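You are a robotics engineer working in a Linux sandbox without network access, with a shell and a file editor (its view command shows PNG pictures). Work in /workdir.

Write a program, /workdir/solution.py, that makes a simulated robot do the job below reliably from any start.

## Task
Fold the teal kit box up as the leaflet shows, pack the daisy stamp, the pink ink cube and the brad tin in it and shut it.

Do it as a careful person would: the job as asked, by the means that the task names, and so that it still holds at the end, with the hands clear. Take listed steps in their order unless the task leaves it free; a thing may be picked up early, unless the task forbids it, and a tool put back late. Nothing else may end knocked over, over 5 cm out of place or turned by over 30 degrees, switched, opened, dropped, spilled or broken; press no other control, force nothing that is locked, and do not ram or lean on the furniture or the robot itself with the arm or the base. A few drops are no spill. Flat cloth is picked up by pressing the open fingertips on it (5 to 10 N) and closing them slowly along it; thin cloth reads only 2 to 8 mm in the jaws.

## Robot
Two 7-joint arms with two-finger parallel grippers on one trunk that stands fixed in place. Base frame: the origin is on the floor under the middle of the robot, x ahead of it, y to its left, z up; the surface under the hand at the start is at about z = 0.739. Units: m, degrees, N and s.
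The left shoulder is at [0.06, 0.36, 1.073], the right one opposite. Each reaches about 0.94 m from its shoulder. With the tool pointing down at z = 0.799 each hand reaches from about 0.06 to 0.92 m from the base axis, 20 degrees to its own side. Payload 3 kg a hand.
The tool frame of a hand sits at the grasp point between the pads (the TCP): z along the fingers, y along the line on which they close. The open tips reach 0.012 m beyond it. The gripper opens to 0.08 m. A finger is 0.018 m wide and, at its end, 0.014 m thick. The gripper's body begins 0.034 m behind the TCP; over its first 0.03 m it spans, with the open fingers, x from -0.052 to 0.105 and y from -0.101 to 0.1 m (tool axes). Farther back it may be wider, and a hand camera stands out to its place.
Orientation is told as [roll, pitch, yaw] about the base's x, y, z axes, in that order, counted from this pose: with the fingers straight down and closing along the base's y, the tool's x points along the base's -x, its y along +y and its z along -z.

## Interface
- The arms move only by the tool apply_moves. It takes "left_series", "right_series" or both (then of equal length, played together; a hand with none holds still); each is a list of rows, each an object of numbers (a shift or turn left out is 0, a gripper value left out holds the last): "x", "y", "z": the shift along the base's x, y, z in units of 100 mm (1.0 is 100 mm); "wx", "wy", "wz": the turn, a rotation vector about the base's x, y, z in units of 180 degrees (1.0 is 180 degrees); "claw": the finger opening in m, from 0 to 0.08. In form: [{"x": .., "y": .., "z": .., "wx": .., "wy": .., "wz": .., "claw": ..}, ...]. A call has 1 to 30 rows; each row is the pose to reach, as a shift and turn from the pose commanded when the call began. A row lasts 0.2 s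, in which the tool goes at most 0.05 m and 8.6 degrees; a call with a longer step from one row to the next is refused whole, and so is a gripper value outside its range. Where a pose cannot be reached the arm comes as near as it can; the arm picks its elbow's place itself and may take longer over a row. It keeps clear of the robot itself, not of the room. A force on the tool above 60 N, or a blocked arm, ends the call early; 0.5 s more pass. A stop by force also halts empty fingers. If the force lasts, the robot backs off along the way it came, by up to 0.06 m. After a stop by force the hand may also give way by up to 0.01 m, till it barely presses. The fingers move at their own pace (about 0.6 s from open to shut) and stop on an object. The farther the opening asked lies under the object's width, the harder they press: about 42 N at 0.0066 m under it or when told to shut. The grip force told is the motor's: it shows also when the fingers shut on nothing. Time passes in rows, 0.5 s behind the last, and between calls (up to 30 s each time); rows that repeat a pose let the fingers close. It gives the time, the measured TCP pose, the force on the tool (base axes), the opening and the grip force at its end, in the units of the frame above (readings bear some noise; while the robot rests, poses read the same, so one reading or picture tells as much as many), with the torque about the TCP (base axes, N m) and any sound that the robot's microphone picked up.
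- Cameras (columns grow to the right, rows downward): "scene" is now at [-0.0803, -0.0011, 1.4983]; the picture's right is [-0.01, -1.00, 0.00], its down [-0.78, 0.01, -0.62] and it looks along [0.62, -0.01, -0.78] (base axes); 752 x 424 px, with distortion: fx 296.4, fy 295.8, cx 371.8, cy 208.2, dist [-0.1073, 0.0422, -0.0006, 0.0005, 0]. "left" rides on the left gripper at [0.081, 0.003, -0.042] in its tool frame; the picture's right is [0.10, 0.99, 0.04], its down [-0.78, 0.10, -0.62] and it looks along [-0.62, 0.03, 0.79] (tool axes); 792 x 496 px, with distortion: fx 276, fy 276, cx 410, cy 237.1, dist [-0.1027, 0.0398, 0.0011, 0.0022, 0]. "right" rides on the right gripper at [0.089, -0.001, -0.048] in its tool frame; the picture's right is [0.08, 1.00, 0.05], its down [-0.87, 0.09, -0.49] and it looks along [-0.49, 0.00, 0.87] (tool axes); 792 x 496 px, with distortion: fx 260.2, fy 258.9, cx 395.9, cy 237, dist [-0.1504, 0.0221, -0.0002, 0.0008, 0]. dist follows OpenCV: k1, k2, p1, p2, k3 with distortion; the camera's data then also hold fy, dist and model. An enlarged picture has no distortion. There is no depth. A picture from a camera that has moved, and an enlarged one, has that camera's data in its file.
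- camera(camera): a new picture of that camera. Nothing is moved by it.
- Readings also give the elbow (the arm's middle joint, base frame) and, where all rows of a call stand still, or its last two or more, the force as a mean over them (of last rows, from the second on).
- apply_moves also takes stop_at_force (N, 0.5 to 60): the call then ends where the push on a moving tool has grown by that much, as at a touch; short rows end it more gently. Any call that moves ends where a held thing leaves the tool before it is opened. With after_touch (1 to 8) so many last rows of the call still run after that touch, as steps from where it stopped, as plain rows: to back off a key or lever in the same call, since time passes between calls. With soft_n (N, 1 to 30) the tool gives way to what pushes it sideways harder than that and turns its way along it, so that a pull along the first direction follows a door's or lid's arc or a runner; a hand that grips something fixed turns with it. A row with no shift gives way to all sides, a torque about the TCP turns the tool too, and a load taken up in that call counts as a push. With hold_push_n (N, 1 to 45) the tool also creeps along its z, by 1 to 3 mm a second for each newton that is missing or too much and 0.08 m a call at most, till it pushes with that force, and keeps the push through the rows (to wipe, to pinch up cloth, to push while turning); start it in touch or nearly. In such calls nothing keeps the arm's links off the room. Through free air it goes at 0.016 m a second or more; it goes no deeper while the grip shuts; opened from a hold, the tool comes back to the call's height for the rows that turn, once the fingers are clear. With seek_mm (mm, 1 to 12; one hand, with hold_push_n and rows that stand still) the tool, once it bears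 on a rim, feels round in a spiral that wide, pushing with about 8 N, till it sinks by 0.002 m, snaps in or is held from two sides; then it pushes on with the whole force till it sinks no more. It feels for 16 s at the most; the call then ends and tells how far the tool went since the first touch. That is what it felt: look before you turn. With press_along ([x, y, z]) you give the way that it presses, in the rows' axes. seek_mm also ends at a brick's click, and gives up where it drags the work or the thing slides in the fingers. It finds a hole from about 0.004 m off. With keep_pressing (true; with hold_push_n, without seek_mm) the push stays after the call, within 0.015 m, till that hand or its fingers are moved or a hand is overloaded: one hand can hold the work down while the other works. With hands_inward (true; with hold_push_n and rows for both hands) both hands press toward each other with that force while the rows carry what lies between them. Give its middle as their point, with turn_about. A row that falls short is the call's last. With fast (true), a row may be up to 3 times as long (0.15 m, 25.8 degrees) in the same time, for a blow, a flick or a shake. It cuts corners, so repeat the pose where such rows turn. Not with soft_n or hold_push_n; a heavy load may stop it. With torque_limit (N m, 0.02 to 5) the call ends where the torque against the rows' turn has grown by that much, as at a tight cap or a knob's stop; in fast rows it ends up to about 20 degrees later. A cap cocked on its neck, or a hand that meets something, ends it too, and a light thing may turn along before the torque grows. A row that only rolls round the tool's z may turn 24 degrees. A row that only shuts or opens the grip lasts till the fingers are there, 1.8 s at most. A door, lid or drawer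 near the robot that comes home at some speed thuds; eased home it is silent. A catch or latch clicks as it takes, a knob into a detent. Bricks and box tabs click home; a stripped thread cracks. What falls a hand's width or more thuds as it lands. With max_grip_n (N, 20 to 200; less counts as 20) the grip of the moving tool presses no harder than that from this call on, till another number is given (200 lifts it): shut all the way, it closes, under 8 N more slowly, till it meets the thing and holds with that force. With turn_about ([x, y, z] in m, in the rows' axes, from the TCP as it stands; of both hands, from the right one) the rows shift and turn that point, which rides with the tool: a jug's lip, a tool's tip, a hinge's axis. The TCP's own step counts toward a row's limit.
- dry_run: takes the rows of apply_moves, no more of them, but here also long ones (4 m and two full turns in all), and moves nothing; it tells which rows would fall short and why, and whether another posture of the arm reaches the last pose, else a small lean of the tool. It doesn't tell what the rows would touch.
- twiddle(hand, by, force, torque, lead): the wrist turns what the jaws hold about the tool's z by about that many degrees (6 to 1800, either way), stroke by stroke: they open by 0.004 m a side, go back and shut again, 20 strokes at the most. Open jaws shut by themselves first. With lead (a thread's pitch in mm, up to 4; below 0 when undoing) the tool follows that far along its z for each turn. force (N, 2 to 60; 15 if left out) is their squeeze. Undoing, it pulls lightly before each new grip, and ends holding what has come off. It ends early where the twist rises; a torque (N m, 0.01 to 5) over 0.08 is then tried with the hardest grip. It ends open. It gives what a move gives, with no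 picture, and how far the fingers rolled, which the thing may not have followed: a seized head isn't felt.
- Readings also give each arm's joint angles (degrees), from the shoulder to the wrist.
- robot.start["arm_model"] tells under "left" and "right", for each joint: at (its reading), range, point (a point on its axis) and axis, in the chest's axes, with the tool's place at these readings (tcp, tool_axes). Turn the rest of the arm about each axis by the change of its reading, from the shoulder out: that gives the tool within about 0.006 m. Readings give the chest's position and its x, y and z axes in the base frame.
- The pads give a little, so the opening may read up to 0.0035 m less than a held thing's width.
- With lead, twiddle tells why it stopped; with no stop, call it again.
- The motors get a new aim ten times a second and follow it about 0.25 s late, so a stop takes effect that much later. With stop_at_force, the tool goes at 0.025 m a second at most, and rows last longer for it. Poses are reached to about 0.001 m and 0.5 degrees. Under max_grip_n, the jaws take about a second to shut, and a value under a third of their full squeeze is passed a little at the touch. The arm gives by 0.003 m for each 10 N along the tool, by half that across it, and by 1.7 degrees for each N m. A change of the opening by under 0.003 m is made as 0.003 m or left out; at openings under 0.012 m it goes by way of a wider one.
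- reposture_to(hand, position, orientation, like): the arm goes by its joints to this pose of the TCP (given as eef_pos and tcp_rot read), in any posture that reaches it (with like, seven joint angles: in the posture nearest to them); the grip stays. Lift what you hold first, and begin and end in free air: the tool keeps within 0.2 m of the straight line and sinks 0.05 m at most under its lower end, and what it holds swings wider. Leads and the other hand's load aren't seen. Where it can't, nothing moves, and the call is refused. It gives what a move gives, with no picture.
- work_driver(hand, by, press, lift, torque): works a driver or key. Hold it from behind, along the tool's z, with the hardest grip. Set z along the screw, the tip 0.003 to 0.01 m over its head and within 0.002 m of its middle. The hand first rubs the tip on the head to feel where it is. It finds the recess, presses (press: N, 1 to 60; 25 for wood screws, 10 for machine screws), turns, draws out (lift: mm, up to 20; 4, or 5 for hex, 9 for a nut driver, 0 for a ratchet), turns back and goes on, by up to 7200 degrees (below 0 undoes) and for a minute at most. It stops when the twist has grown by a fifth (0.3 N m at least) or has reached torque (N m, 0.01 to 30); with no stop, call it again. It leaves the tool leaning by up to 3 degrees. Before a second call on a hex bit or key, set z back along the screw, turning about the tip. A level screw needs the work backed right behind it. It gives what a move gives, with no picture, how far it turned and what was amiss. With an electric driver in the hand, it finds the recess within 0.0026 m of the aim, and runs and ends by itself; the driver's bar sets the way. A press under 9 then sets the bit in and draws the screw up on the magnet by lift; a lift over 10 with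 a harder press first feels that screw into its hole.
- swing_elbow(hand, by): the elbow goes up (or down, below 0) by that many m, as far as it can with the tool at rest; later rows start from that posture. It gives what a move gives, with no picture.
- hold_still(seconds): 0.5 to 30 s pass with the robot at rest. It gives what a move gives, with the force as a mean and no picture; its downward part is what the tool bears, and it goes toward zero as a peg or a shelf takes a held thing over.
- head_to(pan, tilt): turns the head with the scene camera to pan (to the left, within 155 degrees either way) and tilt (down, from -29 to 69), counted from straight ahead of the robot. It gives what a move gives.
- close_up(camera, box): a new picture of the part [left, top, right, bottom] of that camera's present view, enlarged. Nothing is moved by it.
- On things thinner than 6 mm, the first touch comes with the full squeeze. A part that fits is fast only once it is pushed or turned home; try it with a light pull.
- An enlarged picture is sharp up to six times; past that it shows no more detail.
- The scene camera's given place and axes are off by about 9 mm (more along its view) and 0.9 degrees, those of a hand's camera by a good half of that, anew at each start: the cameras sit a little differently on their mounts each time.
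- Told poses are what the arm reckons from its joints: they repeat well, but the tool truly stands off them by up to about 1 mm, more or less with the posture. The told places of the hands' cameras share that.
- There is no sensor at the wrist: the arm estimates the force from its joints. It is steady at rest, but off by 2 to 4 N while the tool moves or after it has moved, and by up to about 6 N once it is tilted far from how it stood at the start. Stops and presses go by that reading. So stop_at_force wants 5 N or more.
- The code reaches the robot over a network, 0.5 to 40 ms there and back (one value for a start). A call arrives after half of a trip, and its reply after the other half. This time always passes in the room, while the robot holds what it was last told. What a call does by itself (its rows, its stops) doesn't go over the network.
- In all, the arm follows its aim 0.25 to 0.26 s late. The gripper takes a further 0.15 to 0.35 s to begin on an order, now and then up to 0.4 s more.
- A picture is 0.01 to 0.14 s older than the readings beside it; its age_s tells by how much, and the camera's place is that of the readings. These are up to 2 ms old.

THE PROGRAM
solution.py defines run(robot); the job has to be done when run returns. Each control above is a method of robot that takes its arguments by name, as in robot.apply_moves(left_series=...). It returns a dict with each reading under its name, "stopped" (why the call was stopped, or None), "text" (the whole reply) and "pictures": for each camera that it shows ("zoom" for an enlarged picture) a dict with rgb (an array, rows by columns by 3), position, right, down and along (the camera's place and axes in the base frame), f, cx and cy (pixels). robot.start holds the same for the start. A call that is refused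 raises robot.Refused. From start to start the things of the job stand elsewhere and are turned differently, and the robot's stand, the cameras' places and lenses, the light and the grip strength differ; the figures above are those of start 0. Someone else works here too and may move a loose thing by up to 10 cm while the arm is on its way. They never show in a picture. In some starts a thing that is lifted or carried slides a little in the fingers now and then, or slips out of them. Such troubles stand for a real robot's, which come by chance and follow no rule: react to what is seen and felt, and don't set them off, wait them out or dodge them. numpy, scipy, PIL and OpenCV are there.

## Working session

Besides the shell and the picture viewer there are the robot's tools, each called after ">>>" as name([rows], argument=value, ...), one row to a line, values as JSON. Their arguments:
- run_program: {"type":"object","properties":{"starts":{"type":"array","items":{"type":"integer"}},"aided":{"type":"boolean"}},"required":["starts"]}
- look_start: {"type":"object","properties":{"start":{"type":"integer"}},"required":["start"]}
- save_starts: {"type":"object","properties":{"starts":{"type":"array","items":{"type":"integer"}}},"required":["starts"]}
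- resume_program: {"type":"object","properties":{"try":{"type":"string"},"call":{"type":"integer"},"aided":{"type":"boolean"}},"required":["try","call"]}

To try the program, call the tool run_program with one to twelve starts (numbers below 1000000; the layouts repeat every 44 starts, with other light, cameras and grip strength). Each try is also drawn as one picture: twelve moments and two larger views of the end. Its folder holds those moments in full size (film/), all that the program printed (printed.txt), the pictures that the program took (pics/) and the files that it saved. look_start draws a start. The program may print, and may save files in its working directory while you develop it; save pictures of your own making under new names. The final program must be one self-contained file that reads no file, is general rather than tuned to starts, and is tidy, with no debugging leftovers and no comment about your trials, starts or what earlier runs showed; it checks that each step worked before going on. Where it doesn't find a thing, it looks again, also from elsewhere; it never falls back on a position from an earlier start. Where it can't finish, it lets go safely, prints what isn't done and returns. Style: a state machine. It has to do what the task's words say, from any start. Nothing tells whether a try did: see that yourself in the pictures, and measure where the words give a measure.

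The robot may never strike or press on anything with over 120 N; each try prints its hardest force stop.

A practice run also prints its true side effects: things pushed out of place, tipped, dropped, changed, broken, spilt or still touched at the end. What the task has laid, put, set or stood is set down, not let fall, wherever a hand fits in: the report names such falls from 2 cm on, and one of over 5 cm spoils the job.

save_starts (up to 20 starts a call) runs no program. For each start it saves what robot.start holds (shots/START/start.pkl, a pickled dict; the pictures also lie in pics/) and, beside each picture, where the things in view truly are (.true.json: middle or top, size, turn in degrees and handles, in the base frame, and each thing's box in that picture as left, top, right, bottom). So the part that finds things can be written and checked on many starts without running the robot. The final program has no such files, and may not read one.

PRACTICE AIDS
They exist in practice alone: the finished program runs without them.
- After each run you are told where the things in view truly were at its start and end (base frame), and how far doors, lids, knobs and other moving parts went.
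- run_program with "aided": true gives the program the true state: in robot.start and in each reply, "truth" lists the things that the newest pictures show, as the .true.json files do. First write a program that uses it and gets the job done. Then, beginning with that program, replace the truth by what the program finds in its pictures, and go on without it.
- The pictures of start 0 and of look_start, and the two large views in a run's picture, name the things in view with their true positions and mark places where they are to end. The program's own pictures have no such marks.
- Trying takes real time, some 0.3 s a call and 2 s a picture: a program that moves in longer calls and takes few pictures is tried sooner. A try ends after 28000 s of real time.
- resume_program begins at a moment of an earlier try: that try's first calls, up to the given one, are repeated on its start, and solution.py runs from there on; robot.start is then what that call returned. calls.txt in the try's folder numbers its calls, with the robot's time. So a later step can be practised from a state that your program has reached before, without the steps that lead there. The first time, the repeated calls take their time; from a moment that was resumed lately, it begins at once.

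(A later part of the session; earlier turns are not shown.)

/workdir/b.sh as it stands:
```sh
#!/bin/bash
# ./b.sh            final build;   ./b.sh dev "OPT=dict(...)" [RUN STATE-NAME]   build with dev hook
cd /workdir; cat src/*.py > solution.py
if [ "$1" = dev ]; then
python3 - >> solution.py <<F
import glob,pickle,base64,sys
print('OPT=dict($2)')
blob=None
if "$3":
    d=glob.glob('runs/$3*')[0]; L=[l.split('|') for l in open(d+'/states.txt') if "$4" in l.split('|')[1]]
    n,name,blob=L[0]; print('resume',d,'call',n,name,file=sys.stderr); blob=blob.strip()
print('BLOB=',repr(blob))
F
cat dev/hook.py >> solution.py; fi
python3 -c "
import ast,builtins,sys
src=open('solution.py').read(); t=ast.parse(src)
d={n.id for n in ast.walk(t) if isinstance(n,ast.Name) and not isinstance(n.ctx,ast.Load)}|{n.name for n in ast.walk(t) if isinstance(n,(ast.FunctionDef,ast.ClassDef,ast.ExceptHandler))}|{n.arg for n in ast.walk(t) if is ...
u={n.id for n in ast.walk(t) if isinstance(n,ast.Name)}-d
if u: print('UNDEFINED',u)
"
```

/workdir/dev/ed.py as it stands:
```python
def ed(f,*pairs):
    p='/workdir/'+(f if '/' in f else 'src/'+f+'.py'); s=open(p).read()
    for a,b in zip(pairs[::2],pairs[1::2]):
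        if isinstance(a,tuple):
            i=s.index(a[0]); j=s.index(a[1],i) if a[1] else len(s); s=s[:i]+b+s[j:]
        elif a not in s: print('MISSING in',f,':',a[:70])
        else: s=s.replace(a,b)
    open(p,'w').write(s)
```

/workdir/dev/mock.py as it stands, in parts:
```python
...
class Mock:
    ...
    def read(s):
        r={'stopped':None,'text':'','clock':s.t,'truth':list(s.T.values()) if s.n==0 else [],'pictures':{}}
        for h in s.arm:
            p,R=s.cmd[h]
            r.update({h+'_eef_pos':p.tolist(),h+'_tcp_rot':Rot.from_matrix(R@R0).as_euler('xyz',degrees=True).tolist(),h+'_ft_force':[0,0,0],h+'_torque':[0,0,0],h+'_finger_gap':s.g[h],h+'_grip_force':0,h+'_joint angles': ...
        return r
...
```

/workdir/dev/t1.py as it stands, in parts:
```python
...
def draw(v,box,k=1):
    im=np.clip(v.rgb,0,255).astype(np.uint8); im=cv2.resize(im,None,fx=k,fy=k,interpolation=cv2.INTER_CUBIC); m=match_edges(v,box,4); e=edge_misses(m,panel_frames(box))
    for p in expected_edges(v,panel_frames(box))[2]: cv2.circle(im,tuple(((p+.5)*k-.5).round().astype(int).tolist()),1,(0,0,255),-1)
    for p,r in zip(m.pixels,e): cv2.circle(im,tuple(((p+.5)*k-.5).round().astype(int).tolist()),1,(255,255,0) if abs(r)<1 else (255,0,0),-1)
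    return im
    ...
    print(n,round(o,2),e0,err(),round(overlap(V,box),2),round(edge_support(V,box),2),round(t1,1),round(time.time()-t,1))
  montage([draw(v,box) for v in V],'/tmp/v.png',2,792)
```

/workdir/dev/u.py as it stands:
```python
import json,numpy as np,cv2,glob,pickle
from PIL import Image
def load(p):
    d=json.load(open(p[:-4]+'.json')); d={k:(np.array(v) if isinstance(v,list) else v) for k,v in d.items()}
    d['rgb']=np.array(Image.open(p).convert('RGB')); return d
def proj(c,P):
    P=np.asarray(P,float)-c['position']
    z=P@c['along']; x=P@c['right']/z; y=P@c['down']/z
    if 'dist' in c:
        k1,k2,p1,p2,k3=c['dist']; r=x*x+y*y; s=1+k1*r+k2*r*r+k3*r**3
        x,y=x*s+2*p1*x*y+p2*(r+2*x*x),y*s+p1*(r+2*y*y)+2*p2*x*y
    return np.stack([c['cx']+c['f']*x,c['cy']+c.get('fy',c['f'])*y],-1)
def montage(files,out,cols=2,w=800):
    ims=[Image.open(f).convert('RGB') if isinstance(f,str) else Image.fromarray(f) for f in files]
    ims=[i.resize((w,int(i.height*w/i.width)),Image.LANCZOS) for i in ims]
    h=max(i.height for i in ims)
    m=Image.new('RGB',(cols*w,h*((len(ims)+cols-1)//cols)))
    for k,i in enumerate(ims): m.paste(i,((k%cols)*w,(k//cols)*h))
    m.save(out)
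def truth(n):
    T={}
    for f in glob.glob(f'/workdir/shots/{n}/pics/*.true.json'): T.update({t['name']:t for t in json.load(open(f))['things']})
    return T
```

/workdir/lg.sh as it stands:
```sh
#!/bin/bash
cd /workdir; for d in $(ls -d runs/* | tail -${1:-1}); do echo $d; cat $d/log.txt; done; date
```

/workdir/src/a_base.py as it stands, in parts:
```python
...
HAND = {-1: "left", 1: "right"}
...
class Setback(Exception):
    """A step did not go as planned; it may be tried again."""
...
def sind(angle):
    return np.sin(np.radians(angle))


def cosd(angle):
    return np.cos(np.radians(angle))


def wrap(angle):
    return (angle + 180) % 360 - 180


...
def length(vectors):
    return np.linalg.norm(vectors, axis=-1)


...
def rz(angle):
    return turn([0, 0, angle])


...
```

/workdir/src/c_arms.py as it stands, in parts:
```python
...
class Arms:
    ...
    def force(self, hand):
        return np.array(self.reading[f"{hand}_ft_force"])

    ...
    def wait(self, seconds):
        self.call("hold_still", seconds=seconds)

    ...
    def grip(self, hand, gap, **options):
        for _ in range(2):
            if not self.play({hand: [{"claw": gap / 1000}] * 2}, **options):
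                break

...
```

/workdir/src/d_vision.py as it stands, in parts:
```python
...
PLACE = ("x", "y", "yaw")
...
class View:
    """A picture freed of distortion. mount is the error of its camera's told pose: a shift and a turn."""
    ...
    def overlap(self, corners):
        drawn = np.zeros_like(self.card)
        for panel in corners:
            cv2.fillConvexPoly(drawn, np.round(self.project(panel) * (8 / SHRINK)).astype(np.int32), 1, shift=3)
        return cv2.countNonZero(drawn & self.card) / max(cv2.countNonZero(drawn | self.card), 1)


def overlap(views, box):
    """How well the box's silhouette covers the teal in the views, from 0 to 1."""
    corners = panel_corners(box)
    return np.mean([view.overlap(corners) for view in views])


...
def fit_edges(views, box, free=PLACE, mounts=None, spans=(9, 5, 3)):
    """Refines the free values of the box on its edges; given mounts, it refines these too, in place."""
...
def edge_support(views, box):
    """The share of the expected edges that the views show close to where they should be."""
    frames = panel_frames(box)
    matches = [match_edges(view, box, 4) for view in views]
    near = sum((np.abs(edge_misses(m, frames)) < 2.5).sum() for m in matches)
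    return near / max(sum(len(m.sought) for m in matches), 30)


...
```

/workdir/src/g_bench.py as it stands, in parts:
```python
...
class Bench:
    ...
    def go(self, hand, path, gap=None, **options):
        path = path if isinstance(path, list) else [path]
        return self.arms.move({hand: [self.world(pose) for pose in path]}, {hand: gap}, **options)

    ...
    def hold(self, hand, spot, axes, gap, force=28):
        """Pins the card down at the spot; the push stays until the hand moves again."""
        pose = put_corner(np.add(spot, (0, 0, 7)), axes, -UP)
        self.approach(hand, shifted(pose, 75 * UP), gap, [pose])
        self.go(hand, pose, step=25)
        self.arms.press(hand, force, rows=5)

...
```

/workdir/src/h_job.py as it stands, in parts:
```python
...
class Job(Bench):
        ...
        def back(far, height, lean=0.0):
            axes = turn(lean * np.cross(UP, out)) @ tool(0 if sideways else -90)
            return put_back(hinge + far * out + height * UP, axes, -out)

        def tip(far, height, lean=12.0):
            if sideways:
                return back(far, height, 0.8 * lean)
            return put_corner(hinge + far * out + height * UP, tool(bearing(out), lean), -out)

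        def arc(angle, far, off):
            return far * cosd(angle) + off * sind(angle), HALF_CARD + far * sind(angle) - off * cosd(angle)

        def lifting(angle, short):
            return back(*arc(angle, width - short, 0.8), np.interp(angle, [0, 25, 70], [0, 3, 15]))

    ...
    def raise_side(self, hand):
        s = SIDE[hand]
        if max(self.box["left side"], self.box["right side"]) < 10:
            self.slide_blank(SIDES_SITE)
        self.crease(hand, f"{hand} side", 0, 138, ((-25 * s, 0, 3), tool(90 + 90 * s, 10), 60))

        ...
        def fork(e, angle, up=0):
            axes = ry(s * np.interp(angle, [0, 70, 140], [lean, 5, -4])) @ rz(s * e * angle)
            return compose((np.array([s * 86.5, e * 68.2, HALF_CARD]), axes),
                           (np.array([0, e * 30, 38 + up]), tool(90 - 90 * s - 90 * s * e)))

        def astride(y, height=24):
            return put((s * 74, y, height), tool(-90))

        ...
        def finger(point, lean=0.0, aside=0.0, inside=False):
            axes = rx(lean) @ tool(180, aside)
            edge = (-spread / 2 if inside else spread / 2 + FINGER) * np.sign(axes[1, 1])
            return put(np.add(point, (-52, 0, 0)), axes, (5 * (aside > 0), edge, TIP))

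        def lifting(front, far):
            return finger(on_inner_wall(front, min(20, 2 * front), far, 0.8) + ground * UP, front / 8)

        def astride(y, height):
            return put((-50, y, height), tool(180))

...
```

```bash
cd /workdir && grep -v -e repo -e survey runs/043_start24/trace.txt | awk '($1>=77 && $1<=97) || ($1>=110&&$1<=122) || $1>=139' | grep -v "^==" | cut -c1-150; echo; grep -v -e repo -e survey runs/043_start17/trace.txt | sed -n '/turn the left/,$p' | cut -c1-150;  tail -5 runs/043_start0/trace.txt | cut -c1-150
```

```text
78 crease:975  L(-157.0,0.5,87.4)F(-0,2,-1)g0 |    
79 crease:976 hold L(-157.2,0.3,87.3)F(-1,1,-0)g0 |    
81 crease:977  L(-157.8,0.4,15.1)F(-1,2,-0)g0 |    
82 crease:977 P L(-157.2,-0.1,11.6)F(-4,0,10)g0 |    
83 crease:978  L(-179.2,-0.6,86.6)F(-2,2,-1)g0 |    
85 crease:979  R(22.0,-0.0,93.9)F(1,-2,0)g60 |    
86 crease:979  R(21.8,-0.4,18.3)F(2,-0,0)g60 |    
87 crease:979 P R(21.7,0.0,15.9)F(6,-3,26)g60 |    
88 crease:980 hold L(-179.3,-0.8,86.4)F(-0,0,0)g0 R(21.7,0.0,15.9)F(6,-3,26)g60 |    
90 crease:982  L(-156.3,0.2,17.4)F(-1,1,-0)g0 |    
91 crease:983  L(-155.1,0.7,12.9)F(-1,1,1)g0 |    
92 crease:984  L(-123.8,0.7,45.4)F(-2,0,-1)g0 |  box(2,0,0)  
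93 crease:985  L(-159.8,0.5,28.0)F(0,1,-0)g0 |    
94 crease:986  L(-152.0,0.7,15.4)F(-1,0,1)g0 |    
95 crease:987  L(-68.7,0.9,37.3)F(-1,-1,1)g0 |    
96 crease:988 hold L(-68.9,0.4,37.5)F(-1,-0,0)g0 R(21.6,0.0,15.9)F(4,-1,28)g60 |  box(1,0,0)  
97 crease:989  L(-138.3,0.4,81.8)F(-1,-0,-2)g0 |    
111 crease:977  L(-156.8,-0.1,15.4)F(-1,1,-0)g0 |  box(1,-1,1)  
112 crease:977 P L(-157.0,-0.1,11.6)F(-2,-1,9)g0 |    
113 crease:978  L(-179.3,-0.0,86.5)F(-1,1,-1)g0 |    
115 crease:979  R(22.0,0.0,94.3)F(1,-1,-1)g60 |    
116 crease:979  R(22.3,-0.1,18.2)F(1,-1,1)g60 |    
117 crease:979 P R(22.4,0.1,16.0)F(7,-4,29)g60 |    
118 crease:980 hold L(-179.8,-0.8,86.9)F(-1,1,-1)g0 R(22.2,0.2,16.0)F(7,-4,29)g60 |    
120 crease:982  L(-155.7,0.4,16.4)F(-1,2,1)g0 |  box(1,-2,0)  
121 crease:983  L(-155.0,0.7,12.2)F(-0,1,1)g0 |    
122 crease:984  L(-128.2,1.6,48.2)F(-14,-1,10)g0 | LS=54 box(2,-1,-1)  
139 crease:976 hold R(157.6,-0.5,86.8)F(-0,1,2)g0 |    
141 crease:977  R(157.4,-0.4,15.2)F(1,-1,1)g0 |  box(0,-1,0)  
142 crease:977 P R(157.9,0.4,12.2)F(6,-0,10)g0 |    
143 crease:978  R(179.4,-0.5,88.0)F(1,0,0)g0 |    
145 crease:979  L(-21.8,-0.1,93.8)F(-1,1,2)g60 |    
146 crease:979  L(-21.6,-0.4,18.7)F(-2,-1,-0)g60 |    
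147 crease:979 P L(-21.7,-0.2,15.4)F(-7,-5,30)g60 |    
148 crease:980 hold L(-21.6,-0.2,15.4)F(-6,-5,30)g60 R(179.7,-0.6,88.2)F(1,-1,0)g0 |  box(0,-1,-1)  
150 crease:982  R(156.3,0.1,16.8)F(-0,0,-0)g0 |  box(-1,-2,-1)  
151 crease:983  R(155.2,-0.3,13.2)F(2,1,-1)g0 |    
152 crease:984  R(146.4,0.0,13.0)F(0,0,-1)g0 |  box(-4,-1,0) stopped in row 5 (left hand): the force on the tool passed its limit at 60 N (the reading

== turn the left ears in
120 turn_e:1011  R(59.6,195.1,94.2)F(-1,2,1)g40 |    
121 turn_e:1011  R(59.5,195.3,18.8)F(-1,0,-2)g40 |    
122 turn_e:1011 P R(58.9,196.6,16.7)F(2,-4,28)g39 |  box(-1,1,0)  
124 turn_e:1016  L(-101.5,-97.8,83.1)F(-1,-1,1)g36 |    
125 turn_e:1017 hold L(-101.8,-97.8,83.1)F(-1,-2,1)g36 R(58.9,196.7,16.7)F(2,-4,28)g39 |    
127 turn_e:1018  L(-93.9,-98.2,38.8)F(1,-3,1)g36 |  box(-5,2,1)  
128 turn_e:1019  L(-94.1,-97.7,39.2)F(0,-3,0)g5 | LFE=3   
129 turn_e:1020  L(-60.2,-51.0,38.4)F(2,-4,2)g5 | LS=88 LFE=119   
130 turn_e:1021 hold L(-60.6,-50.7,38.7)F(2,-4,1)g5 R(50.2,199.1,16.7)F(2,-3,28)g39 |    
131 turn_e:1022  L(-61.3,-78.2,42.2)F(1,1,1)g5 | LS=79 LFE=74   
132 turn_e:1023  L(-61.8,-78.3,41.7)F(1,0,1)g30 | LFE=66   
133 turn_e:1024  L(-66.1,-78.2,91.4)F(2,-0,-1)g30 |    
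134 turn_e:1015  L(-115.9,-84.0,215.6)F(2,-1,-0)g30 |    
136 turn_e:1016  L(-101.0,98.3,83.6)F(-1,-3,-0)g36 |    
137 turn_e:1017 hold L(-101.3,98.6,83.1)F(-1,-4,0)g36 R(50.2,199.2,16.7)F(2,-4,28)g39 |    
#138 glance  err(0.9,-0.6,0.2)
139 turn_e:1018  L(-93.6,98.9,38.9)F(2,0,1)g36 |  box(1,-1,0)  
140 turn_e:1019  L(-93.6,98.4,39.4)F(2,0,1)g6 |    
141 turn_e:1020  L(-61.1,51.5,38.9)F(2,0,2)g6 | LS=87 LBE=120   
142 turn_e:1021 hold L(-61.1,51.6,38.9)F(2,1,2)g6 R(60.0,195.4,16.7)F(2,-4,28)g39 |    
143 turn_e:1022  L(-62.3,79.0,42.4)F(2,-2,-0)g6 | LS=80 LBE=67   
144 turn_e:1023  L(-61.9,78.5,41.7)F(2,-3,0)g30 |    
145 turn_e:1024  L(-66.3,78.0,91.6)F(1,-1,-0)g30 |    
146 turn_e:1025  L(-116.5,73.3,215.1)F(3,-3,-1)g30 |    
148 turn_e:1026  L(-73.4,-114.9,87.1)F(1,-0,0)g30 |    
149 turn_e:1028  L(-74.2,-115.1,35.4)F(1,-0,1)g30 |    
150 turn_e:1029  L(-74.2,-32.3,36.6)F(-2,-4,1)g30 | LS=90 LFE=114 BW=2 box(-27,24,-12) t2  
151 turn_e:1030 hold L(-74.3,-32.8,36.0)F(-2,-4,1)g30 R(62.4,200.3,16.7)F(5,7,29)g38 | LS=88 LFE=111   
152 turn_e:1031  L(-74.7,-91.2,87.3)F(1,1,-0)g30 | LS=81 LFE=66 box(-28,23,-12) t2  
153 turn_e:1028  L(-67.0,118.0,58.7)F(5,-8,49)g29 | RS=74 LS=90 LBE=61 BW=4 box(-28,22,-12) t4  
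154 turn_e:1029  L(-67.1,49.1,60.3)F(13,32,45)g27 | LS=86 LBE=115 BW=0 box(-5,-13,1)  
155 turn_e:1030 hold L(-69.5,43.9,59.9)F(6,17,50)g29 R(50.0,187.0,16.8)F(-15,-18,27)g40 | LBE=135 box(-4,-14,2)  
156 turn_e:1031  L(-66.9,66.0,60.8)F(1,0,4)g29 | LBE=92 box(-11,1,-3) stopped in row 4 (left hand): the force on the tool passed its limit at 65 N (th
150 turn_e:1029  L(-76.5,-37.3,35.9)F(-8,-15,5)g31 | LS=92 LFE=124 BW=2 box(-19,24,-10) t2  
151 turn_e:1030 hold L(-76.4,-37.2,35.8)F(-8,-15,5)g31 R(67.5,203.6,16.7)F(9,13,28)g38 |    
152 turn_e:1031  L(-74.0,-92.0,87.0)F(-1,1,-1)g30 | LS=80 LFE=73 BW=0 box(-21,22,-10)  
153 turn_e:1028  L(-66.4,118.9,59.3)F(5,-3,49)g29 | LS=90 BW=5 box(-22,21,-10) t5  
154 turn_e:1029  L(-67.4,59.3,62.2)F(1,1,7)g30 | LS=84 LBE=75 BW=0 box(-8,-19,3) stopped in row 12 (right hand): the force on the tool passed its limi
```

```bash
cd /workdir && grep -h STOP runs/042*/log.txt | cut -c1-220; grep -h "glance" runs/043*/trace.txt runs/043*/log.txt | sort -t'#' -k2 -n | awk '{printf "%s%s ",$1,$3}'; echo; for s in 0 17; do grep -e :983 -e :984 -e ":977 P" -e ":979 P" runs/043_start$s/trace.txt | cut -c1-120; done; tail -3 runs/043_start24/calls.txt
```

```text
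#8 STOP L(-28.7,2.1,16.7) F(-2,3,1) R(148.4,0.0,13.7) F(1,1,0) | RS=26 box(-1,2,1) y-87 t0 stopped in row 17 (right hand): the force on the tool passed its limit at 71 N (the readin 
#9 STOP L(-28.8,1.3,17.4) F(1,0,2) R(148.6,-0.5,14.8) F(-0,-1,1) | RS=27  stopped in row 2 (right hand): the force on the tool passed its limit at 60 N (the reading 
#46err(-0.1,0.1,0.2) #46err(-0.2,-0.6,-0.6) #46err(-0.5,-1.2,-0.1) #62err(1.1,-2.9,0.4) #62err(1.4,0.2,-0.3) #64err(0.6,-0.2,0.2) #71err(0.6,-2.4,0.3) #71err(2.2,0.8,-0.4) #80err(0.8,-0.7,0.5) #89err(0.8,-1.1,0.3) #92err(-0.5,-1.0,-0.6) #92err(-1.1,-1.4,-0.3) #101err(-0.9,0.6,-0.4) #101err(-1.3,-0.6,-0.0) #110err(1.2,-0.9,0.6) #119err(1.1,-1.9,0.3) #126err(-1.8,3.1,0.3) #126err(-4.7,2.0,1.5) #138err(0.9,-0.6,0.2) #138err(1.9,0.1,-0.1) #140err(0.2,-0.8,0.2) #149err(-0.6,-1.6,-0.7) 
64 crease:977 P L(-157.2,-0.0,12.0)F(-2,-1,6)g0 |    
69 crease:979 P R(21.6,0.2,16.0)F(5,-4,27)g60 |    
73 crease:983  L(-156.0,-0.0,12.3)F(-2,-0,1)g0 |    
74 crease:984  L(-125.9,0.4,44.6)F(-9,1,2)g0 | LS=56 box(3,2,0)  
94 crease:977 P R(157.9,-0.2,12.2)F(1,1,5)g0 |    
99 crease:979 P L(-21.7,-0.0,15.8)F(-8,-7,29)g60 |  box(-1,0,-1)  
103 crease:983  R(154.4,-0.8,12.3)F(1,2,0)g0 |    
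104 crease:984  R(124.9,-0.3,44.9)F(6,-1,3)g0 | RS=58 box(-2,1,0)  
64 crease:977 P L(-157.4,-0.3,11.7)F(-1,-2,9)g0 |    
69 crease:979 P R(21.3,0.4,16.0)F(7,-1,28)g60 |  box(0,-3,0)  
73 crease:983  L(-155.6,0.3,12.2)F(1,-2,-0)g0 |    
74 crease:984  L(-127.6,1.5,48.1)F(-13,-3,11)g0 | LS=53 box(1,-1,0)  
94 crease:977 P R(157.4,-0.1,12.0)F(2,-0,8)g0 |    
99 crease:979 P L(-21.8,0.7,15.6)F(-4,-6,27)g60 |  box(0,0,0)  
103 crease:983  R(155.3,-0.0,12.7)F(1,1,1)g0 |  box(0,-1,0)  
104 crease:984  R(127.6,0.8,47.9)F(12,-2,10)g0 | RS=52 box(-2,0,0)  
150 224.8 s apply_moves
151 225.7 s apply_moves
152 227.1 s apply_moves
```

```bash
cd /workdir && for f in $(grep -l STOP runs/042*/log.txt); do cut -c1-110 $f; cat $(dirname $f)/calls.txt | tr '\n' ';'; echo; done; sed -n '/^def crease/,/^def drag/p' runs/042_start4/solution.py | grep -n "x.move" | cut -c1-150
```

```text
#4 hold L(-26.7,0.8,16.4) F(-5,-3,19) |  box(1,-0,1) y-88 t0  
#7 lifted R(127.7,0.6,48.6) F(12,-5,10) | RS=54 box(-2,1,1) y-87 t0  
#8 STOP L(-28.7,2.1,16.7) F(-2,3,1) R(148.4,0.0,13.7) F(1,1,0) | RS=26 box(-1,2,1) y-87 t0 stopped in row 17 (
1 3.0 s apply_moves;2 4.1 s apply_moves;3 5.0 s apply_moves;4 6.2 s apply_moves;5 7.7 s apply_moves;6 8.6 s apply_moves;7 13.2 s apply_moves;8 17.3 s apply_moves;9 17.3 s camera;10 17.4 s camera;
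#4 hold L(-25.5,1.7,16.8) F(-2,-3,18) |  box(2,2,1) y-99 t0  
#7 lifted R(125.7,1.2,46.2) F(6,-1,4) | RS=56 box(-3,2,1) y-99 t0  
#8 let go R(149.9,-1.3,14.7) F(-0,-1,5) | RS=27 box(-2,2,1) y-99 t0  
#9 STOP L(-28.8,1.3,17.4) F(1,0,2) R(148.6,-0.5,14.8) F(-0,-1,1) | RS=27  stopped in row 2 (right hand): the f
1 3.3 s apply_moves;2 4.4 s apply_moves;3 5.3 s apply_moves;4 6.4 s apply_moves;5 8.0 s apply_moves;6 8.9 s apply_moves;7 13.4 s apply_moves;8 17.4 s apply_moves;9 18.3 s apply_moves;10 18.3 s camera;11 18.3 s camera;
6:    x.move(**{h:[lp(L+7,75),lp(L+7,5)],CL[h]:0},step=30)
7:    x.move(**{h:lp(L+7,.3)},step=4)
8:    x.move(**{h:[lp(L+1,.3),lp(L-3,.3)]+[ap(a,L-8.5) for a in range(0,61,5)]+[ap(60,L-8.5)]*5}); x.log('lifted')
12:    x.move(**{h:[ap(48,L-6),ap(36,L-2),ap(28,L+4),lp(L+10,16),tp(L+10,16),tp(L+10,k+2.5)]}); x.log('let go')
13:    x.move(**{h:[tp(L+3,k+2.5),tp(L-3,k+2.5)]+[on(a) for a in np.linspace(30,top,18)]}); x.log('over')
15:    x.move(**{h:[on(a) for a in np.linspace(top,top*.45,10)]+[tp(40,75)]}); x.log('rel',True)
```

```bash
cd /workdir
cat > dev/t4.py <<'E'
import sys; sys.path.insert(0,'/workdir/dev')
from t1 import *
def ld(f):
    d=pickle.load(open(f,'rb'))
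    d['V']=[View(c,{**p,'rgb':cv2.imdecode(p['rgb'],1)},d['mounts'][c]) for c,p in d['pics']]; return d
def err(b,B): return np.round(np.r_[(rz(-b['yaw'])@[B['x']-b['x'],B['y']-b['y'],0])[:2],wrap(B['yaw']-b['yaw'])],1)
E
cat > /tmp/q.py <<'E'
exec(open('/workdir/dev/t4.py').read())
ims=[]
for n in (46,62,71,101,126,138):
    d=ld(f'/workdir/runs/043_start17/gl_{n:03d}.pkl'); ims.append(draw(d['V'][0],d['box'])); print(n,err(d['before'],d['true']),err(d['box'],d['true']),round(edge_support(d['V'],d['box']),2),round(edge_support(d['V'],d['before']),2))
print({k:v.round(1) for k,v in d['mounts'].items()})
montage(ims,'/tmp/v.png',3,600)
E
python3 /tmp/q.py
```

```text
46 [ 0.  -1.1 -0.6] [-0.2 -0.6 -0.6] 0.87 0.85
62 [ 0.3 -0.8 -0. ] [ 1.1 -2.9  0.4] 0.84 0.81
71 [ 0.1 -3.   0.4] [ 0.6 -2.4  0.3] 0.93 0.94
101 [-0.2 -0.3 -0.3] [-1.3 -0.6 -0. ] 0.92 0.86
126 [-0.9  1.   0.1] [-4.7  2.   1.5] 0.82 0.8
138 [-4.7  2.   1.5] [ 0.9 -0.6  0.2] 0.74 0.2
{'scene': array([ 5.2, -5.7, 30.4, -0. , -1.2,  0.3]), 'left': array([ 0.1, -3.7,  1.7, -0.4, -0. ,  0.2]), 'right': array([-0.3,  0.3,  7.4, -0.2,  0.7, -0.1])}
```

View /tmp/v.png

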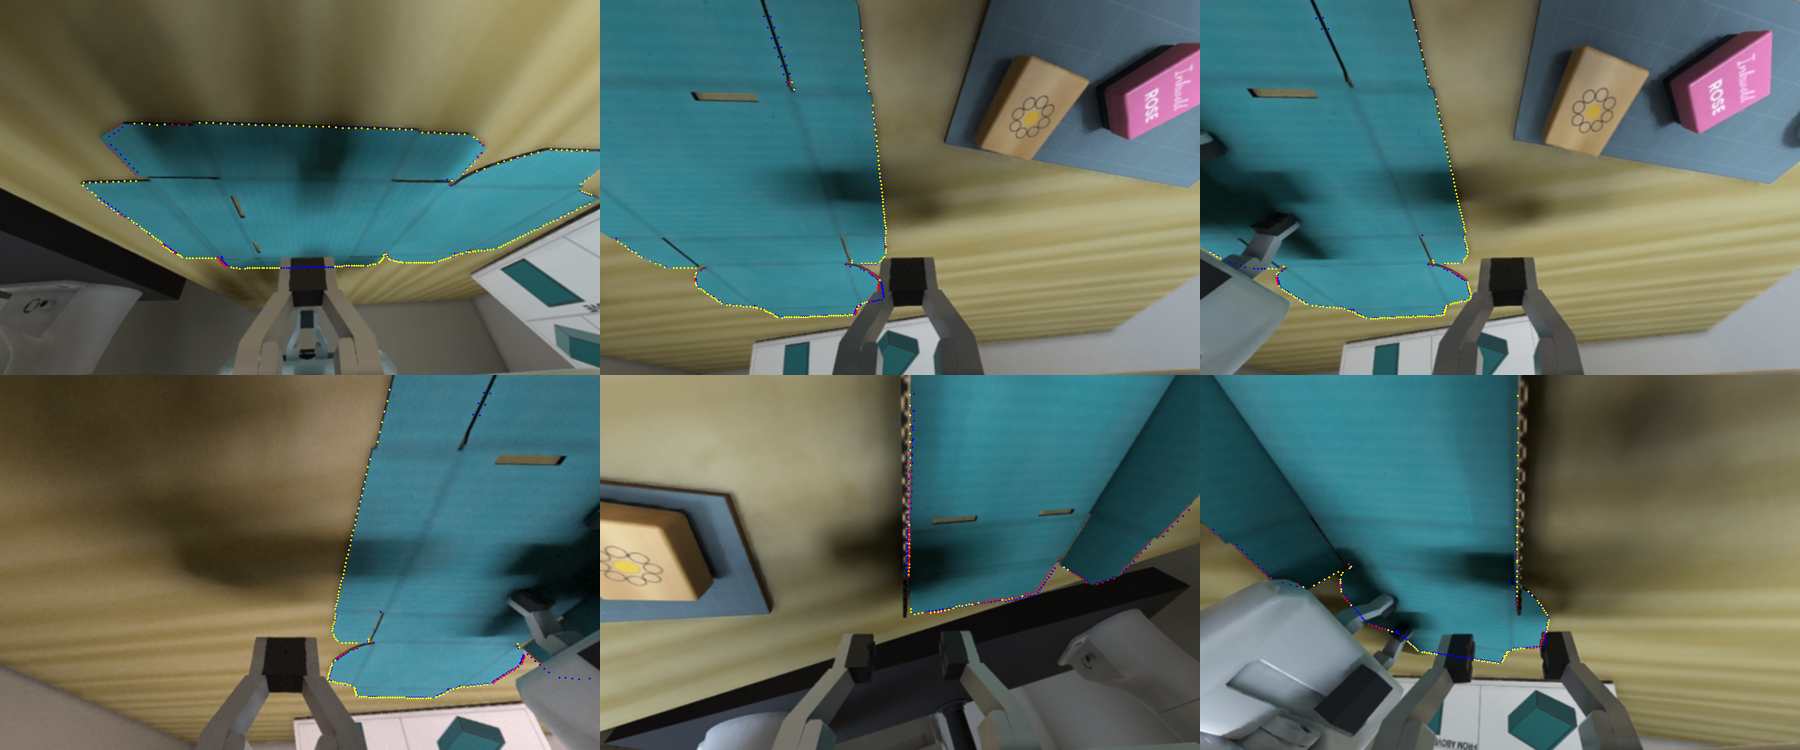

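```bash
cd /workdir/dev && export OMP_NUM_THREADS=1 OPENBLAS_NUM_THREADS=1; python3 - <<'E'
from ed import ed
ed('d_vision','spans=(9, 5, 3)):','spans=(9, 5, 3), slack=1.0):','leeway = np.array([1.5','leeway = slack * np.array([1.5')
E
cat > /tmp/q.py <<'E'
exec(open('/workdir/dev/t4.py').read())
D=[ld(f) for f in sorted(glob.glob('/workdir/runs/043*/gl_*.pkl'))]
def st(E): E=np.array(E); return np.sqrt((E**2).mean(0)).round(2),np.abs(E).max(0)
print('none',*st([err(d['before'],d['true']) for d in D]))
for sl in (1,.3,.15,.07):
  for fr in (PLACE,PLACE+('left side','right side')):
    print(sl,len(fr),*st([err(fit_edges(d['V'],d['before'],fr,spans=(14,7,4),slack=sl),d['true']) for d in D]))
for sh in (0,6,12,25,50):
    o=[]
    for i,d in enumerate(D):
        b={**d['before']}; b['x']+=sh*cosd(i*77); b['y']+=sh*sind(i*77); c=fit_edges(d['V'],b,spans=(14,7,4),slack=.15); o.append((edge_support(d['V'],c),overlap(d['V'],c)))
    print(sh,np.percentile(o,[0,50,90,100],0).T.round(2).tolist())
for f in sorted(glob.glob('/workdir/runs/043*/sv_040.pkl')): print({k:v.round(1).tolist() for k,v in ld(f)['mounts'].items()})
E
python3 /tmp/q.py
```

```text
none [1.24 1.16 0.56] [4.7 3.  1.5]
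1 3 [1.46 1.41 0.49] [4.7 3.1 1.5]
1 5 [1.52 1.45 0.37] [4.7 3.  0.7]
0.3 3 [1.37 1.32 0.43] [4.1 2.9 1.1]
0.3 5 [1.43 1.32 0.37] [4.5 2.9 0.7]
0.15 3 [1.19 1.18 0.36] [2.8 2.6 0.7]
0.15 5 [1.38 1.19 0.35] [4.4 2.6 0.7]
0.07 3 [1.12 1.06 0.37] [2.3 2.8 0.7]
0.07 5 [1.14 1.07 0.37] [2.5 2.8 0.7]
0 [[0.59, 0.78, 0.86, 0.93], [0.86, 0.96, 0.98, 0.98]]
6 [[0.6, 0.75, 0.87, 0.93], [0.87, 0.96, 0.98, 0.98]]
12 [[0.12, 0.66, 0.84, 0.92], [0.86, 0.95, 0.98, 0.99]]
25 [[0.01, 0.08, 0.33, 0.39], [0.74, 0.85, 0.93, 0.95]]
50 [[0.0, 0.05, 0.16, 0.21], [0.58, 0.73, 0.82, 0.88]]
{'scene': [-4.9, -3.7, -16.5, 0.3, -0.2, 0.2], 'left': [7.0, -2.8, 7.1, -0.4, 0.9, 0.1], 'right': [-1.7, 1.2, -11.0, -0.2, 0.4, 0.1]}
{'scene': [5.2, -5.7, 30.4, -0.0, -1.2, 0.3], 'left': [0.1, -3.7, 1.7, -0.4, -0.0, 0.2], 'right': [-0.3, 0.3, 7.4, -0.2, 0.7, -0.1]}
{'scene': [9.9, -6.5, 7.5, 0.8, -0.1, -0.2], 'left': [3.3, 5.7, -5.6, 0.5, -0.3, -0.1], 'right': [5.7, 8.1, -1.2, 0.3, -0.2, -0.4]}
```

```bash
cd /workdir/dev && python3 - <<'E'
from ed import ed
ed('g_bench','spans=(14, 7, 4))','spans=(14, 7, 4), slack=0.1)','< 0.35:','< 0.42:','((12, 25), (0, 4))','((9, 25), (0, 2))')
ed('h_job',('            self.go(hand, [back(width + 7, 40)','        self.arms.wait(8)'),'''            self.catch_edge(hand, lambda off, height: back(width + off, height))
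            self.go(hand, [lifting(min(angle, 60), 8.5) for angle in (2, 4, 7, *range(10, 86, 5))])
            self.go(hand, [lifting(48, 6), lifting(36, 2), lifting(28, -4), back(width + 10, 16)])
        self.go(hand, [tip(width + 10, 16), tip(width + 10, stand + 5), tip(width + 10, stand + 3)])
        self.go(hand, [tip(width + 3, stand + 3), tip(width - 3, stand + 3), *map(pushing, np.linspace(30, top, 18))])
''','arc(angle, width - short, 0.8)','arc(angle, width - short, 1.2)',
'class Job(Bench):\n','''class Job(Bench):
    def catch_edge(self, hand, beside):
        """Sets the back of a finger firmly against a flat edge; beside gives its pose by distance and height."""
        self.go(hand, [beside(7, 40), beside(7, 4)], step=25)
        self.go(hand, [beside(5, 0.3), beside(-7, 0.3)], step=1.3)
        if length(self.arms.force(hand)[:2]) < 5:
            raise Setback("the finger did not catch the edge of the card")

''','"""Forks each ear of a side round its crease, then overbends it by sliding the fingers along the side."""','"""Takes each ear of a side between the fingers and turns it far enough round to spring back square."""',
'[lean, 5, -4]','[lean, 5, 0]','[0, e * 30, 38 + up]','[0, e * 44, 40 + up]',('        def astride(y, height=24):','        self.hold(HAND[-s]'),'','if start < 55','if start < 80','fork(e, 60), fork(e, 125)','fork(e, 75), fork(e, 150)','grip(hand, 6)','grip(hand, 5)',
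('                self.go(hand, [fork(e, angle) for angle in np.linspace(start, 125','    def lock_front'),'''                self.go(hand, [fork(e, angle) for angle in np.linspace(start, 150, 24)])
                self.arms.wait(9)
                self.go(hand, [fork(e, angle) for angle in np.linspace(150, 88, 10)])
                self.arms.grip(hand, 30)
                self.go(hand, fork(e, 88, 50))
                self.box[name] = 88

''',('        self.go("left", [finger((0, -186, 40))','        self.go("left", [lifting(22'),'''        self.catch_edge("left", lambda off, height: finger((0, -178 - off, ground + height)))
        self.go("left", [lifting(min(front, 30), 42) for front in (0.6, 1.4, *np.arange(2.5, 43, 2.5))])
''','far, 0.8) + ground','far, 1.2) + ground')
E
cd ..; ./b.sh dev "cheat=1,strict=1"; cat > tr.sh <<'E'
#!/bin/bash
# ./tr.sh RUN FROM TO  : trace lines
grep -v -e " repo " -e survey -e glance /workdir/runs/$1*/trace.txt | awk -v a=$2 -v b=${3:-9999} '$1+0>=a && $1+0<=b' | sed 's/  */ /g; s/-0\([,)]\)/0\1/g' | cut -c1-${4:-170}
E
chmod +x tr.sh
```

```text
(no output)
```

>>> run_program(starts=[0,24], aided=true)

```text
start 0: the program ran to its end; ended at 773 s after 438 calls; force stops 0; side effects: none; picture: runs/044_start0/film.png
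truly, at the start (base frame, m): teal kit box middle [0.492, -0.189, 0.741], turned -45.0 degrees; daisy stamp middle [0.675, 0.104, 0.755], turned -36.0 degrees; teal kit box inside top [0.494, -0.188, 0.742], turned -45.0 degrees; pink ink cube middle [0.612, 0.163, 0.754], turned -105.0 degrees; brad tin middle [0.527, 0.157, 0.755], turned -147.0 degrees; teal kit box right front ear middle [0.502, -0.336, 0.741], turned to -0.0 degrees (shut 90.0, open 0.0); teal kit box right side middle [0.571, -0.267, 0.741], turned to 0.0 degrees (shut 90.0, open 0.0); teal kit box front wall middle [0.424, -0.257, 0.741], turned to -0.0 degrees (shut 90.0, open 0.0); teal kit box wall top middle [0.405, -0.277, 0.741], turned to -0.0 degrees (shut 90.0, open 0.0); teal kit box right back ear middle [0.638, -0.199, 0.741], turned to 0.0 degrees (shut 90.0, open 0.0); teal kit box inner wall middle [0.385, -0.296, 0.741], turned to -0.0 degrees (shut 90.0, open 0.0); kit goods board middle [0.607, 0.15, 0.742], turned -114.0 degrees; teal kit box back wall middle [0.56, -0.121, 0.741], turned to -0.0 degrees (shut 90.0, open 0.0); teal kit box left front ear middle [0.345, -0.18, 0.741], turned to -0.0 degrees (shut 90.0, open 0.0); teal kit box left side middle [0.414, -0.11, 0.741], turned to -0.0 degrees (shut 90.0, open 0.0); teal kit box right lid wing middle [0.698, -0.125, 0.741], turned to 0.0 degrees (shut 90.0, open 0.0)
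truly, at the end (base frame, m): teal kit box middle [0.431, -0.059, 0.741], turned 180.0 degrees; daisy stamp middle [0.675, 0.104, 0.755], turned -36.0 degrees; pink ink cube middle [0.612, 0.163, 0.754], turned -105.0 degrees; brad tin middle [0.527, 0.157, 0.755], turned -147.0 degrees; kit goods board middle [0.607, 0.15, 0.742], turned -114.0 degrees; teal kit box wall top middle [0.431, 0.009, 0.79], turned to 92.1 degrees (shut 90.0, open 0.0); teal kit box front wall middle [0.431, 0.013, 0.765], turned to 89.4 degrees (shut 90.0, open 0.0); teal kit box back wall middle [0.431, -0.132, 0.765], turned to 87.6 degrees (shut 90.0, open 0.0); teal kit box inner wall middle [0.431, 0.006, 0.765], turned to 87.0 degrees (shut 90.0, open 0.0); teal kit box right front ear middle [0.374, 0.009, 0.765], turned to 89.6 degrees (shut 90.0, open 0.0); teal kit box lid flap middle [0.431, 0.001, 0.763], turned to 84.5 degrees (shut 90.0, open 0.0); teal kit box lid middle [0.431, -0.066, 0.786], turned to 95.1 degrees (shut 90.0, open 0.0); teal kit box left lid wing middle [0.514, -0.064, 0.768], turned to 88.0 degrees (shut 90.0, open 0.0); teal kit box left side middle [0.518, -0.059, 0.765], turned to 89.7 degrees (shut 90.0, open 0.0); teal kit box right lid wing middle [0.349, -0.064, 0.768], turned to 88.8 degrees (shut 90.0, open 0.0); teal kit box right side middle [0.345, -0.059, 0.765], turned to 89.7 degrees (shut 90.0, open 0.0)
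truly, parts that move: teal kit box right front ear turns from 90 (shut) to 0 (open) degrees: -0 at the start, -4.4 to 146.5 on the way, 89.6 at the end; teal kit box right side turns from 90 (shut) to 0 (open) degrees: 0 at the start, 0 to 136.7 on the way, 89.7 at the end; teal kit box front wall turns from 90 (shut) to 0 (open) degrees: -0 at the start, -0 to 90.6 on the way, 89.4 at the end; teal kit box wall top turns from 90 (shut) to 0 (open) degrees: -0 at the start, -0 to 97.2 on the way, 92.1 at the end; teal kit box right back ear turns from 90 (shut) to 0 (open) degrees: 0 at the start, -4.4 to 145.7 on the way, 89.4 at the end; teal kit box inner wall turns from 90 (shut) to 0 (open) degrees: -0 at the start, -0 to 108.1 on the way, 87 at the end; teal kit box back wall turns from 90 (shut) to 0 (open) degrees: -0 at the start, -2.5 to 90.5 on the way, 87.6 at the end; teal kit box left front ear turns from 90 (shut) to 0 (open) degrees: -0 at the start, -3 to 143.8 on the way, 89.6 at the end

start 24: the program ran to its end; ended at 500 s after 286 calls; force stops 0; side effects: kit box front is still touched; kit box inner is still touched; picture: runs/044_start24/film.png
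truly, at the start (base frame, m): teal kit box middle [0.484, -0.031, 0.746], turned 180.0 degrees; daisy stamp middle [0.504, 0.37, 0.76], turned -65.0 degrees; teal kit box inside top [0.484, -0.033, 0.747], turned 180.0 degrees; pink ink cube middle [0.517, 0.304, 0.759], turned 112.0 degrees; brad tin middle [0.541, 0.2, 0.759], turned -51.0 degrees; teal kit box back wall middle [0.483, -0.127, 0.746], turned to -0.0 degrees (shut 90.0, open 0.0); kit goods board middle [0.528, 0.29, 0.747], turned 9.0 degrees; teal kit box right side middle [0.372, -0.031, 0.746], turned to 0.0 degrees (shut 90.0, open 0.0); teal kit box left side middle [0.595, -0.032, 0.746], turned to -0.0 degrees (shut 90.0, open 0.0); teal kit box front wall middle [0.484, 0.065, 0.746], turned to -0.0 degrees (shut 90.0, open 0.0); teal kit box right back ear middle [0.372, -0.126, 0.746], turned to 0.0 degrees (shut 90.0, open 0.0); teal kit box left back ear middle [0.594, -0.128, 0.746], turned to 0.0 degrees (shut 90.0, open 0.0); teal kit box wall top middle [0.484, 0.093, 0.746], turned to -0.0 degrees (shut 90.0, open 0.0); teal kit box right front ear middle [0.373, 0.067, 0.746], turned to -0.0 degrees (shut 90.0, open 0.0); teal kit box left front ear middle [0.595, 0.066, 0.746], turned to -0.0 degrees (shut 90.0, open 0.0); teal kit box lid middle [0.482, -0.218, 0.746], turned to 0.0 degrees (shut 90.0, open 0.0)
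truly, at the end (base frame, m): teal kit box middle [0.446, -0.076, 0.808], turned -150.0 degrees; daisy stamp middle [0.504, 0.37, 0.76], turned -65.0 degrees; teal kit box inside top [0.447, -0.078, 0.807], turned -150.0 degrees; pink ink cube middle [0.517, 0.304, 0.759], turned 112.0 degrees; brad tin middle [0.541, 0.2, 0.759], turned -51.0 degrees; teal kit box inner wall middle [0.437, -0.06, 0.875], turned to 95.8 degrees (shut 90.0, open 0.0); teal kit box front wall middle [0.435, -0.056, 0.88], turned to 90.5 degrees (shut 90.0, open 0.0); teal kit box wall top middle [0.446, -0.075, 0.891], turned to 84.8 degrees (shut 90.0, open 0.0); teal kit box right front ear middle [0.386, -0.087, 0.877], turned to 90.0 degrees (shut 90.0, open 0.0); teal kit box left side middle [0.531, -0.049, 0.822], turned to 89.0 degrees (shut 90.0, open 0.0); teal kit box right side middle [0.381, -0.136, 0.822], turned to 89.0 degrees (shut 90.0, open 0.0); teal kit box left back ear middle [0.529, -0.1, 0.767], turned to 86.1 degrees (shut 90.0, open 0.0); teal kit box right back ear middle [0.426, -0.159, 0.767], turned to 85.9 degrees (shut 90.0, open 0.0); teal kit box back wall middle [0.48, -0.134, 0.748], turned to 47.5 degrees (shut 90.0, open 0.0); teal kit box lid middle [0.526, -0.213, 0.746], turned to 5.5 degrees (shut 90.0, open 0.0); teal kit box left lid wing middle [0.614, -0.165, 0.746], turned to 0.2 degrees (shut 90.0, open 0.0)
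truly, parts that move: teal kit box back wall turns from 90 (shut) to 0 (open) degrees: -0 at the start, -2.1 to 47.5 on the way, 47.5 at the end; teal kit box right side turns from 90 (shut) to 0 (open) degrees: 0 at the start, 0 to 135.9 on the way, 89 at the end; teal kit box left side turns from 90 (shut) to 0 (open) degrees: -0 at the start, -0 to 136.6 on the way, 89 at the end; teal kit box front wall turns from 90 (shut) to 0 (open) degrees: -0 at the start, -0 to 90.6 on the way, 90.5 at the end; teal kit box right back ear turns from 90 (shut) to 0 (open) degrees: 0 at the start, -2.8 to 146 on the way, 85.9 at the end; teal kit box left back ear turns from 90 (shut) to 0 (open) degrees: 0 at the start, -4.2 to 146.4 on the way, 86.1 at the end; teal kit box wall top turns from 90 (shut) to 0 (open) degrees: -0 at the start, -0 to 98 on the way, 84.8 at the end; teal kit box right front ear turns from 90 (shut) to 0 (open) degrees: -0 at the start, -2.8 to 143.6 on the way, 90 at the end
```

```bash
cd /workdir && ./lg.sh 2 | cut -c1-220
```

```text
runs/044_start0
#0 0s == find the box
#40 survey (492,-188,-45) err(0.2,-0.8,-0.1)
#40 55s == raise the left side
#58 survey (434,-50,-95) err(0.2,0.5,0.5)
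#71 glance  err(2.6,0.9,0.4)
#88 survey (434,-50,-96) err(-0.1,0.2,-0.5) LS=79/80
#88 133s == raise the right side
#118 survey (434,-50,-96) err(0.4,-0.3,-0.5) RS=80/81
#118 188s == turn the left ears in
#155 survey (435,-50,-96) err(0.3,0.1,-0.5) LS=80/80 LFE=87/85 LBE=89/87
#155 262s == turn the right ears in
#163 glance  err(1.0,2.5,-0.6)
#191 survey (435,-49,-96) err(-0.3,-0.4,-0.0) RS=81/81 RFE=88/86 RBE=87/86
#191 340s == lock the front wall
#210 survey (417,-61,-175) err(0.5,-0.3,0.1)
#258 survey (420,-65,-175) err(0.1,-0.9,0.4) FW=85/90 WT=89/83
  CHEAT top
#258 446s == raise the back wall
#282 survey (385,-60,-105) err(0.1,-0.1,-0.3) BW=41/41
#282 497s == fold the left wing
#312 survey (385,-60,-105) err(-0.0,0.0,-0.2) LW=88/88
#312 553s == fold the right wing
#342 survey (385,-61,-105) err(0.3,-0.2,0.5) RW=90/90
#342 612s == fold the flap
#372 survey (385,-60,-105) err(-0.1,0.1,-0.1) FL=52/54
#372 669s == set the tray upright
#392 survey (431,-61,-180) err(0.4,-1.2,0.0) IW=91/97 BW=39/39
  CHEAT inner
#392 703s == shut the lid
survey failed the box is not to be made out
#438 survey (437,-58,-0) err(-6.0,-0.7,-179.6) WT=83/92 IW=97/87 LID=91/95
  CHEAT place
  CHEAT top
  CHEAT inner
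#438 END 772s RS=90 LS=90 RFE=90 LFE=90 RBE=89 LBE=89 FW=89 WT=92 IW=87 BW=88 LID=95 RW=89 LW=88 FL=84
runs/044_start24
#0 0s == find the box
#40 survey (484,-31,-180) err(0.2,0.3,0.2)
#40 58s == raise the left side
#58 survey (446,-62,-132) err(1.4,-0.8,-0.6)
#76 survey (435,-45,-103) err(1.1,-0.6,-0.1)
#106 survey (435,-46,-103) err(0.5,-1.0,0.0) LS=80/80
#106 164s == raise the right side
#136 survey (436,-45,-103) err(0.3,-0.8,0.1) RS=80/80
#136 222s == turn the left ears in
#173 survey (435,-46,-103) err(0.5,-0.8,-0.4) LS=81/81 LFE=88/87 LBE=89/87
#173 300s == turn the right ears in
#210 survey (436,-46,-103) err(0.1,-0.6,-0.4) RS=80/80 RFE=85/85 RBE=88/87
#210 376s == lock the front wall
#229 survey (432,-45,-175) err(1.1,0.0,0.1)
#277 survey (436,-49,-175) err(1.5,0.3,-0.1) FW=86/89
#277 484s == raise the back wall
#286 SETBACK stopped in row 14 (right hand): the arm was blocked; the commanded pose is now the measured one ['raise_back:1092', 'tilt_tray:1086', 'go:747']
#286 END 500s RS=89 LS=89 RFE=90 LFE=90 RBE=86 LBE=86 FW=90 WT=85 IW=96 BW=48 LID=6 RW=0 LW=0 FL=0
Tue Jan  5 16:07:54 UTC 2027
```

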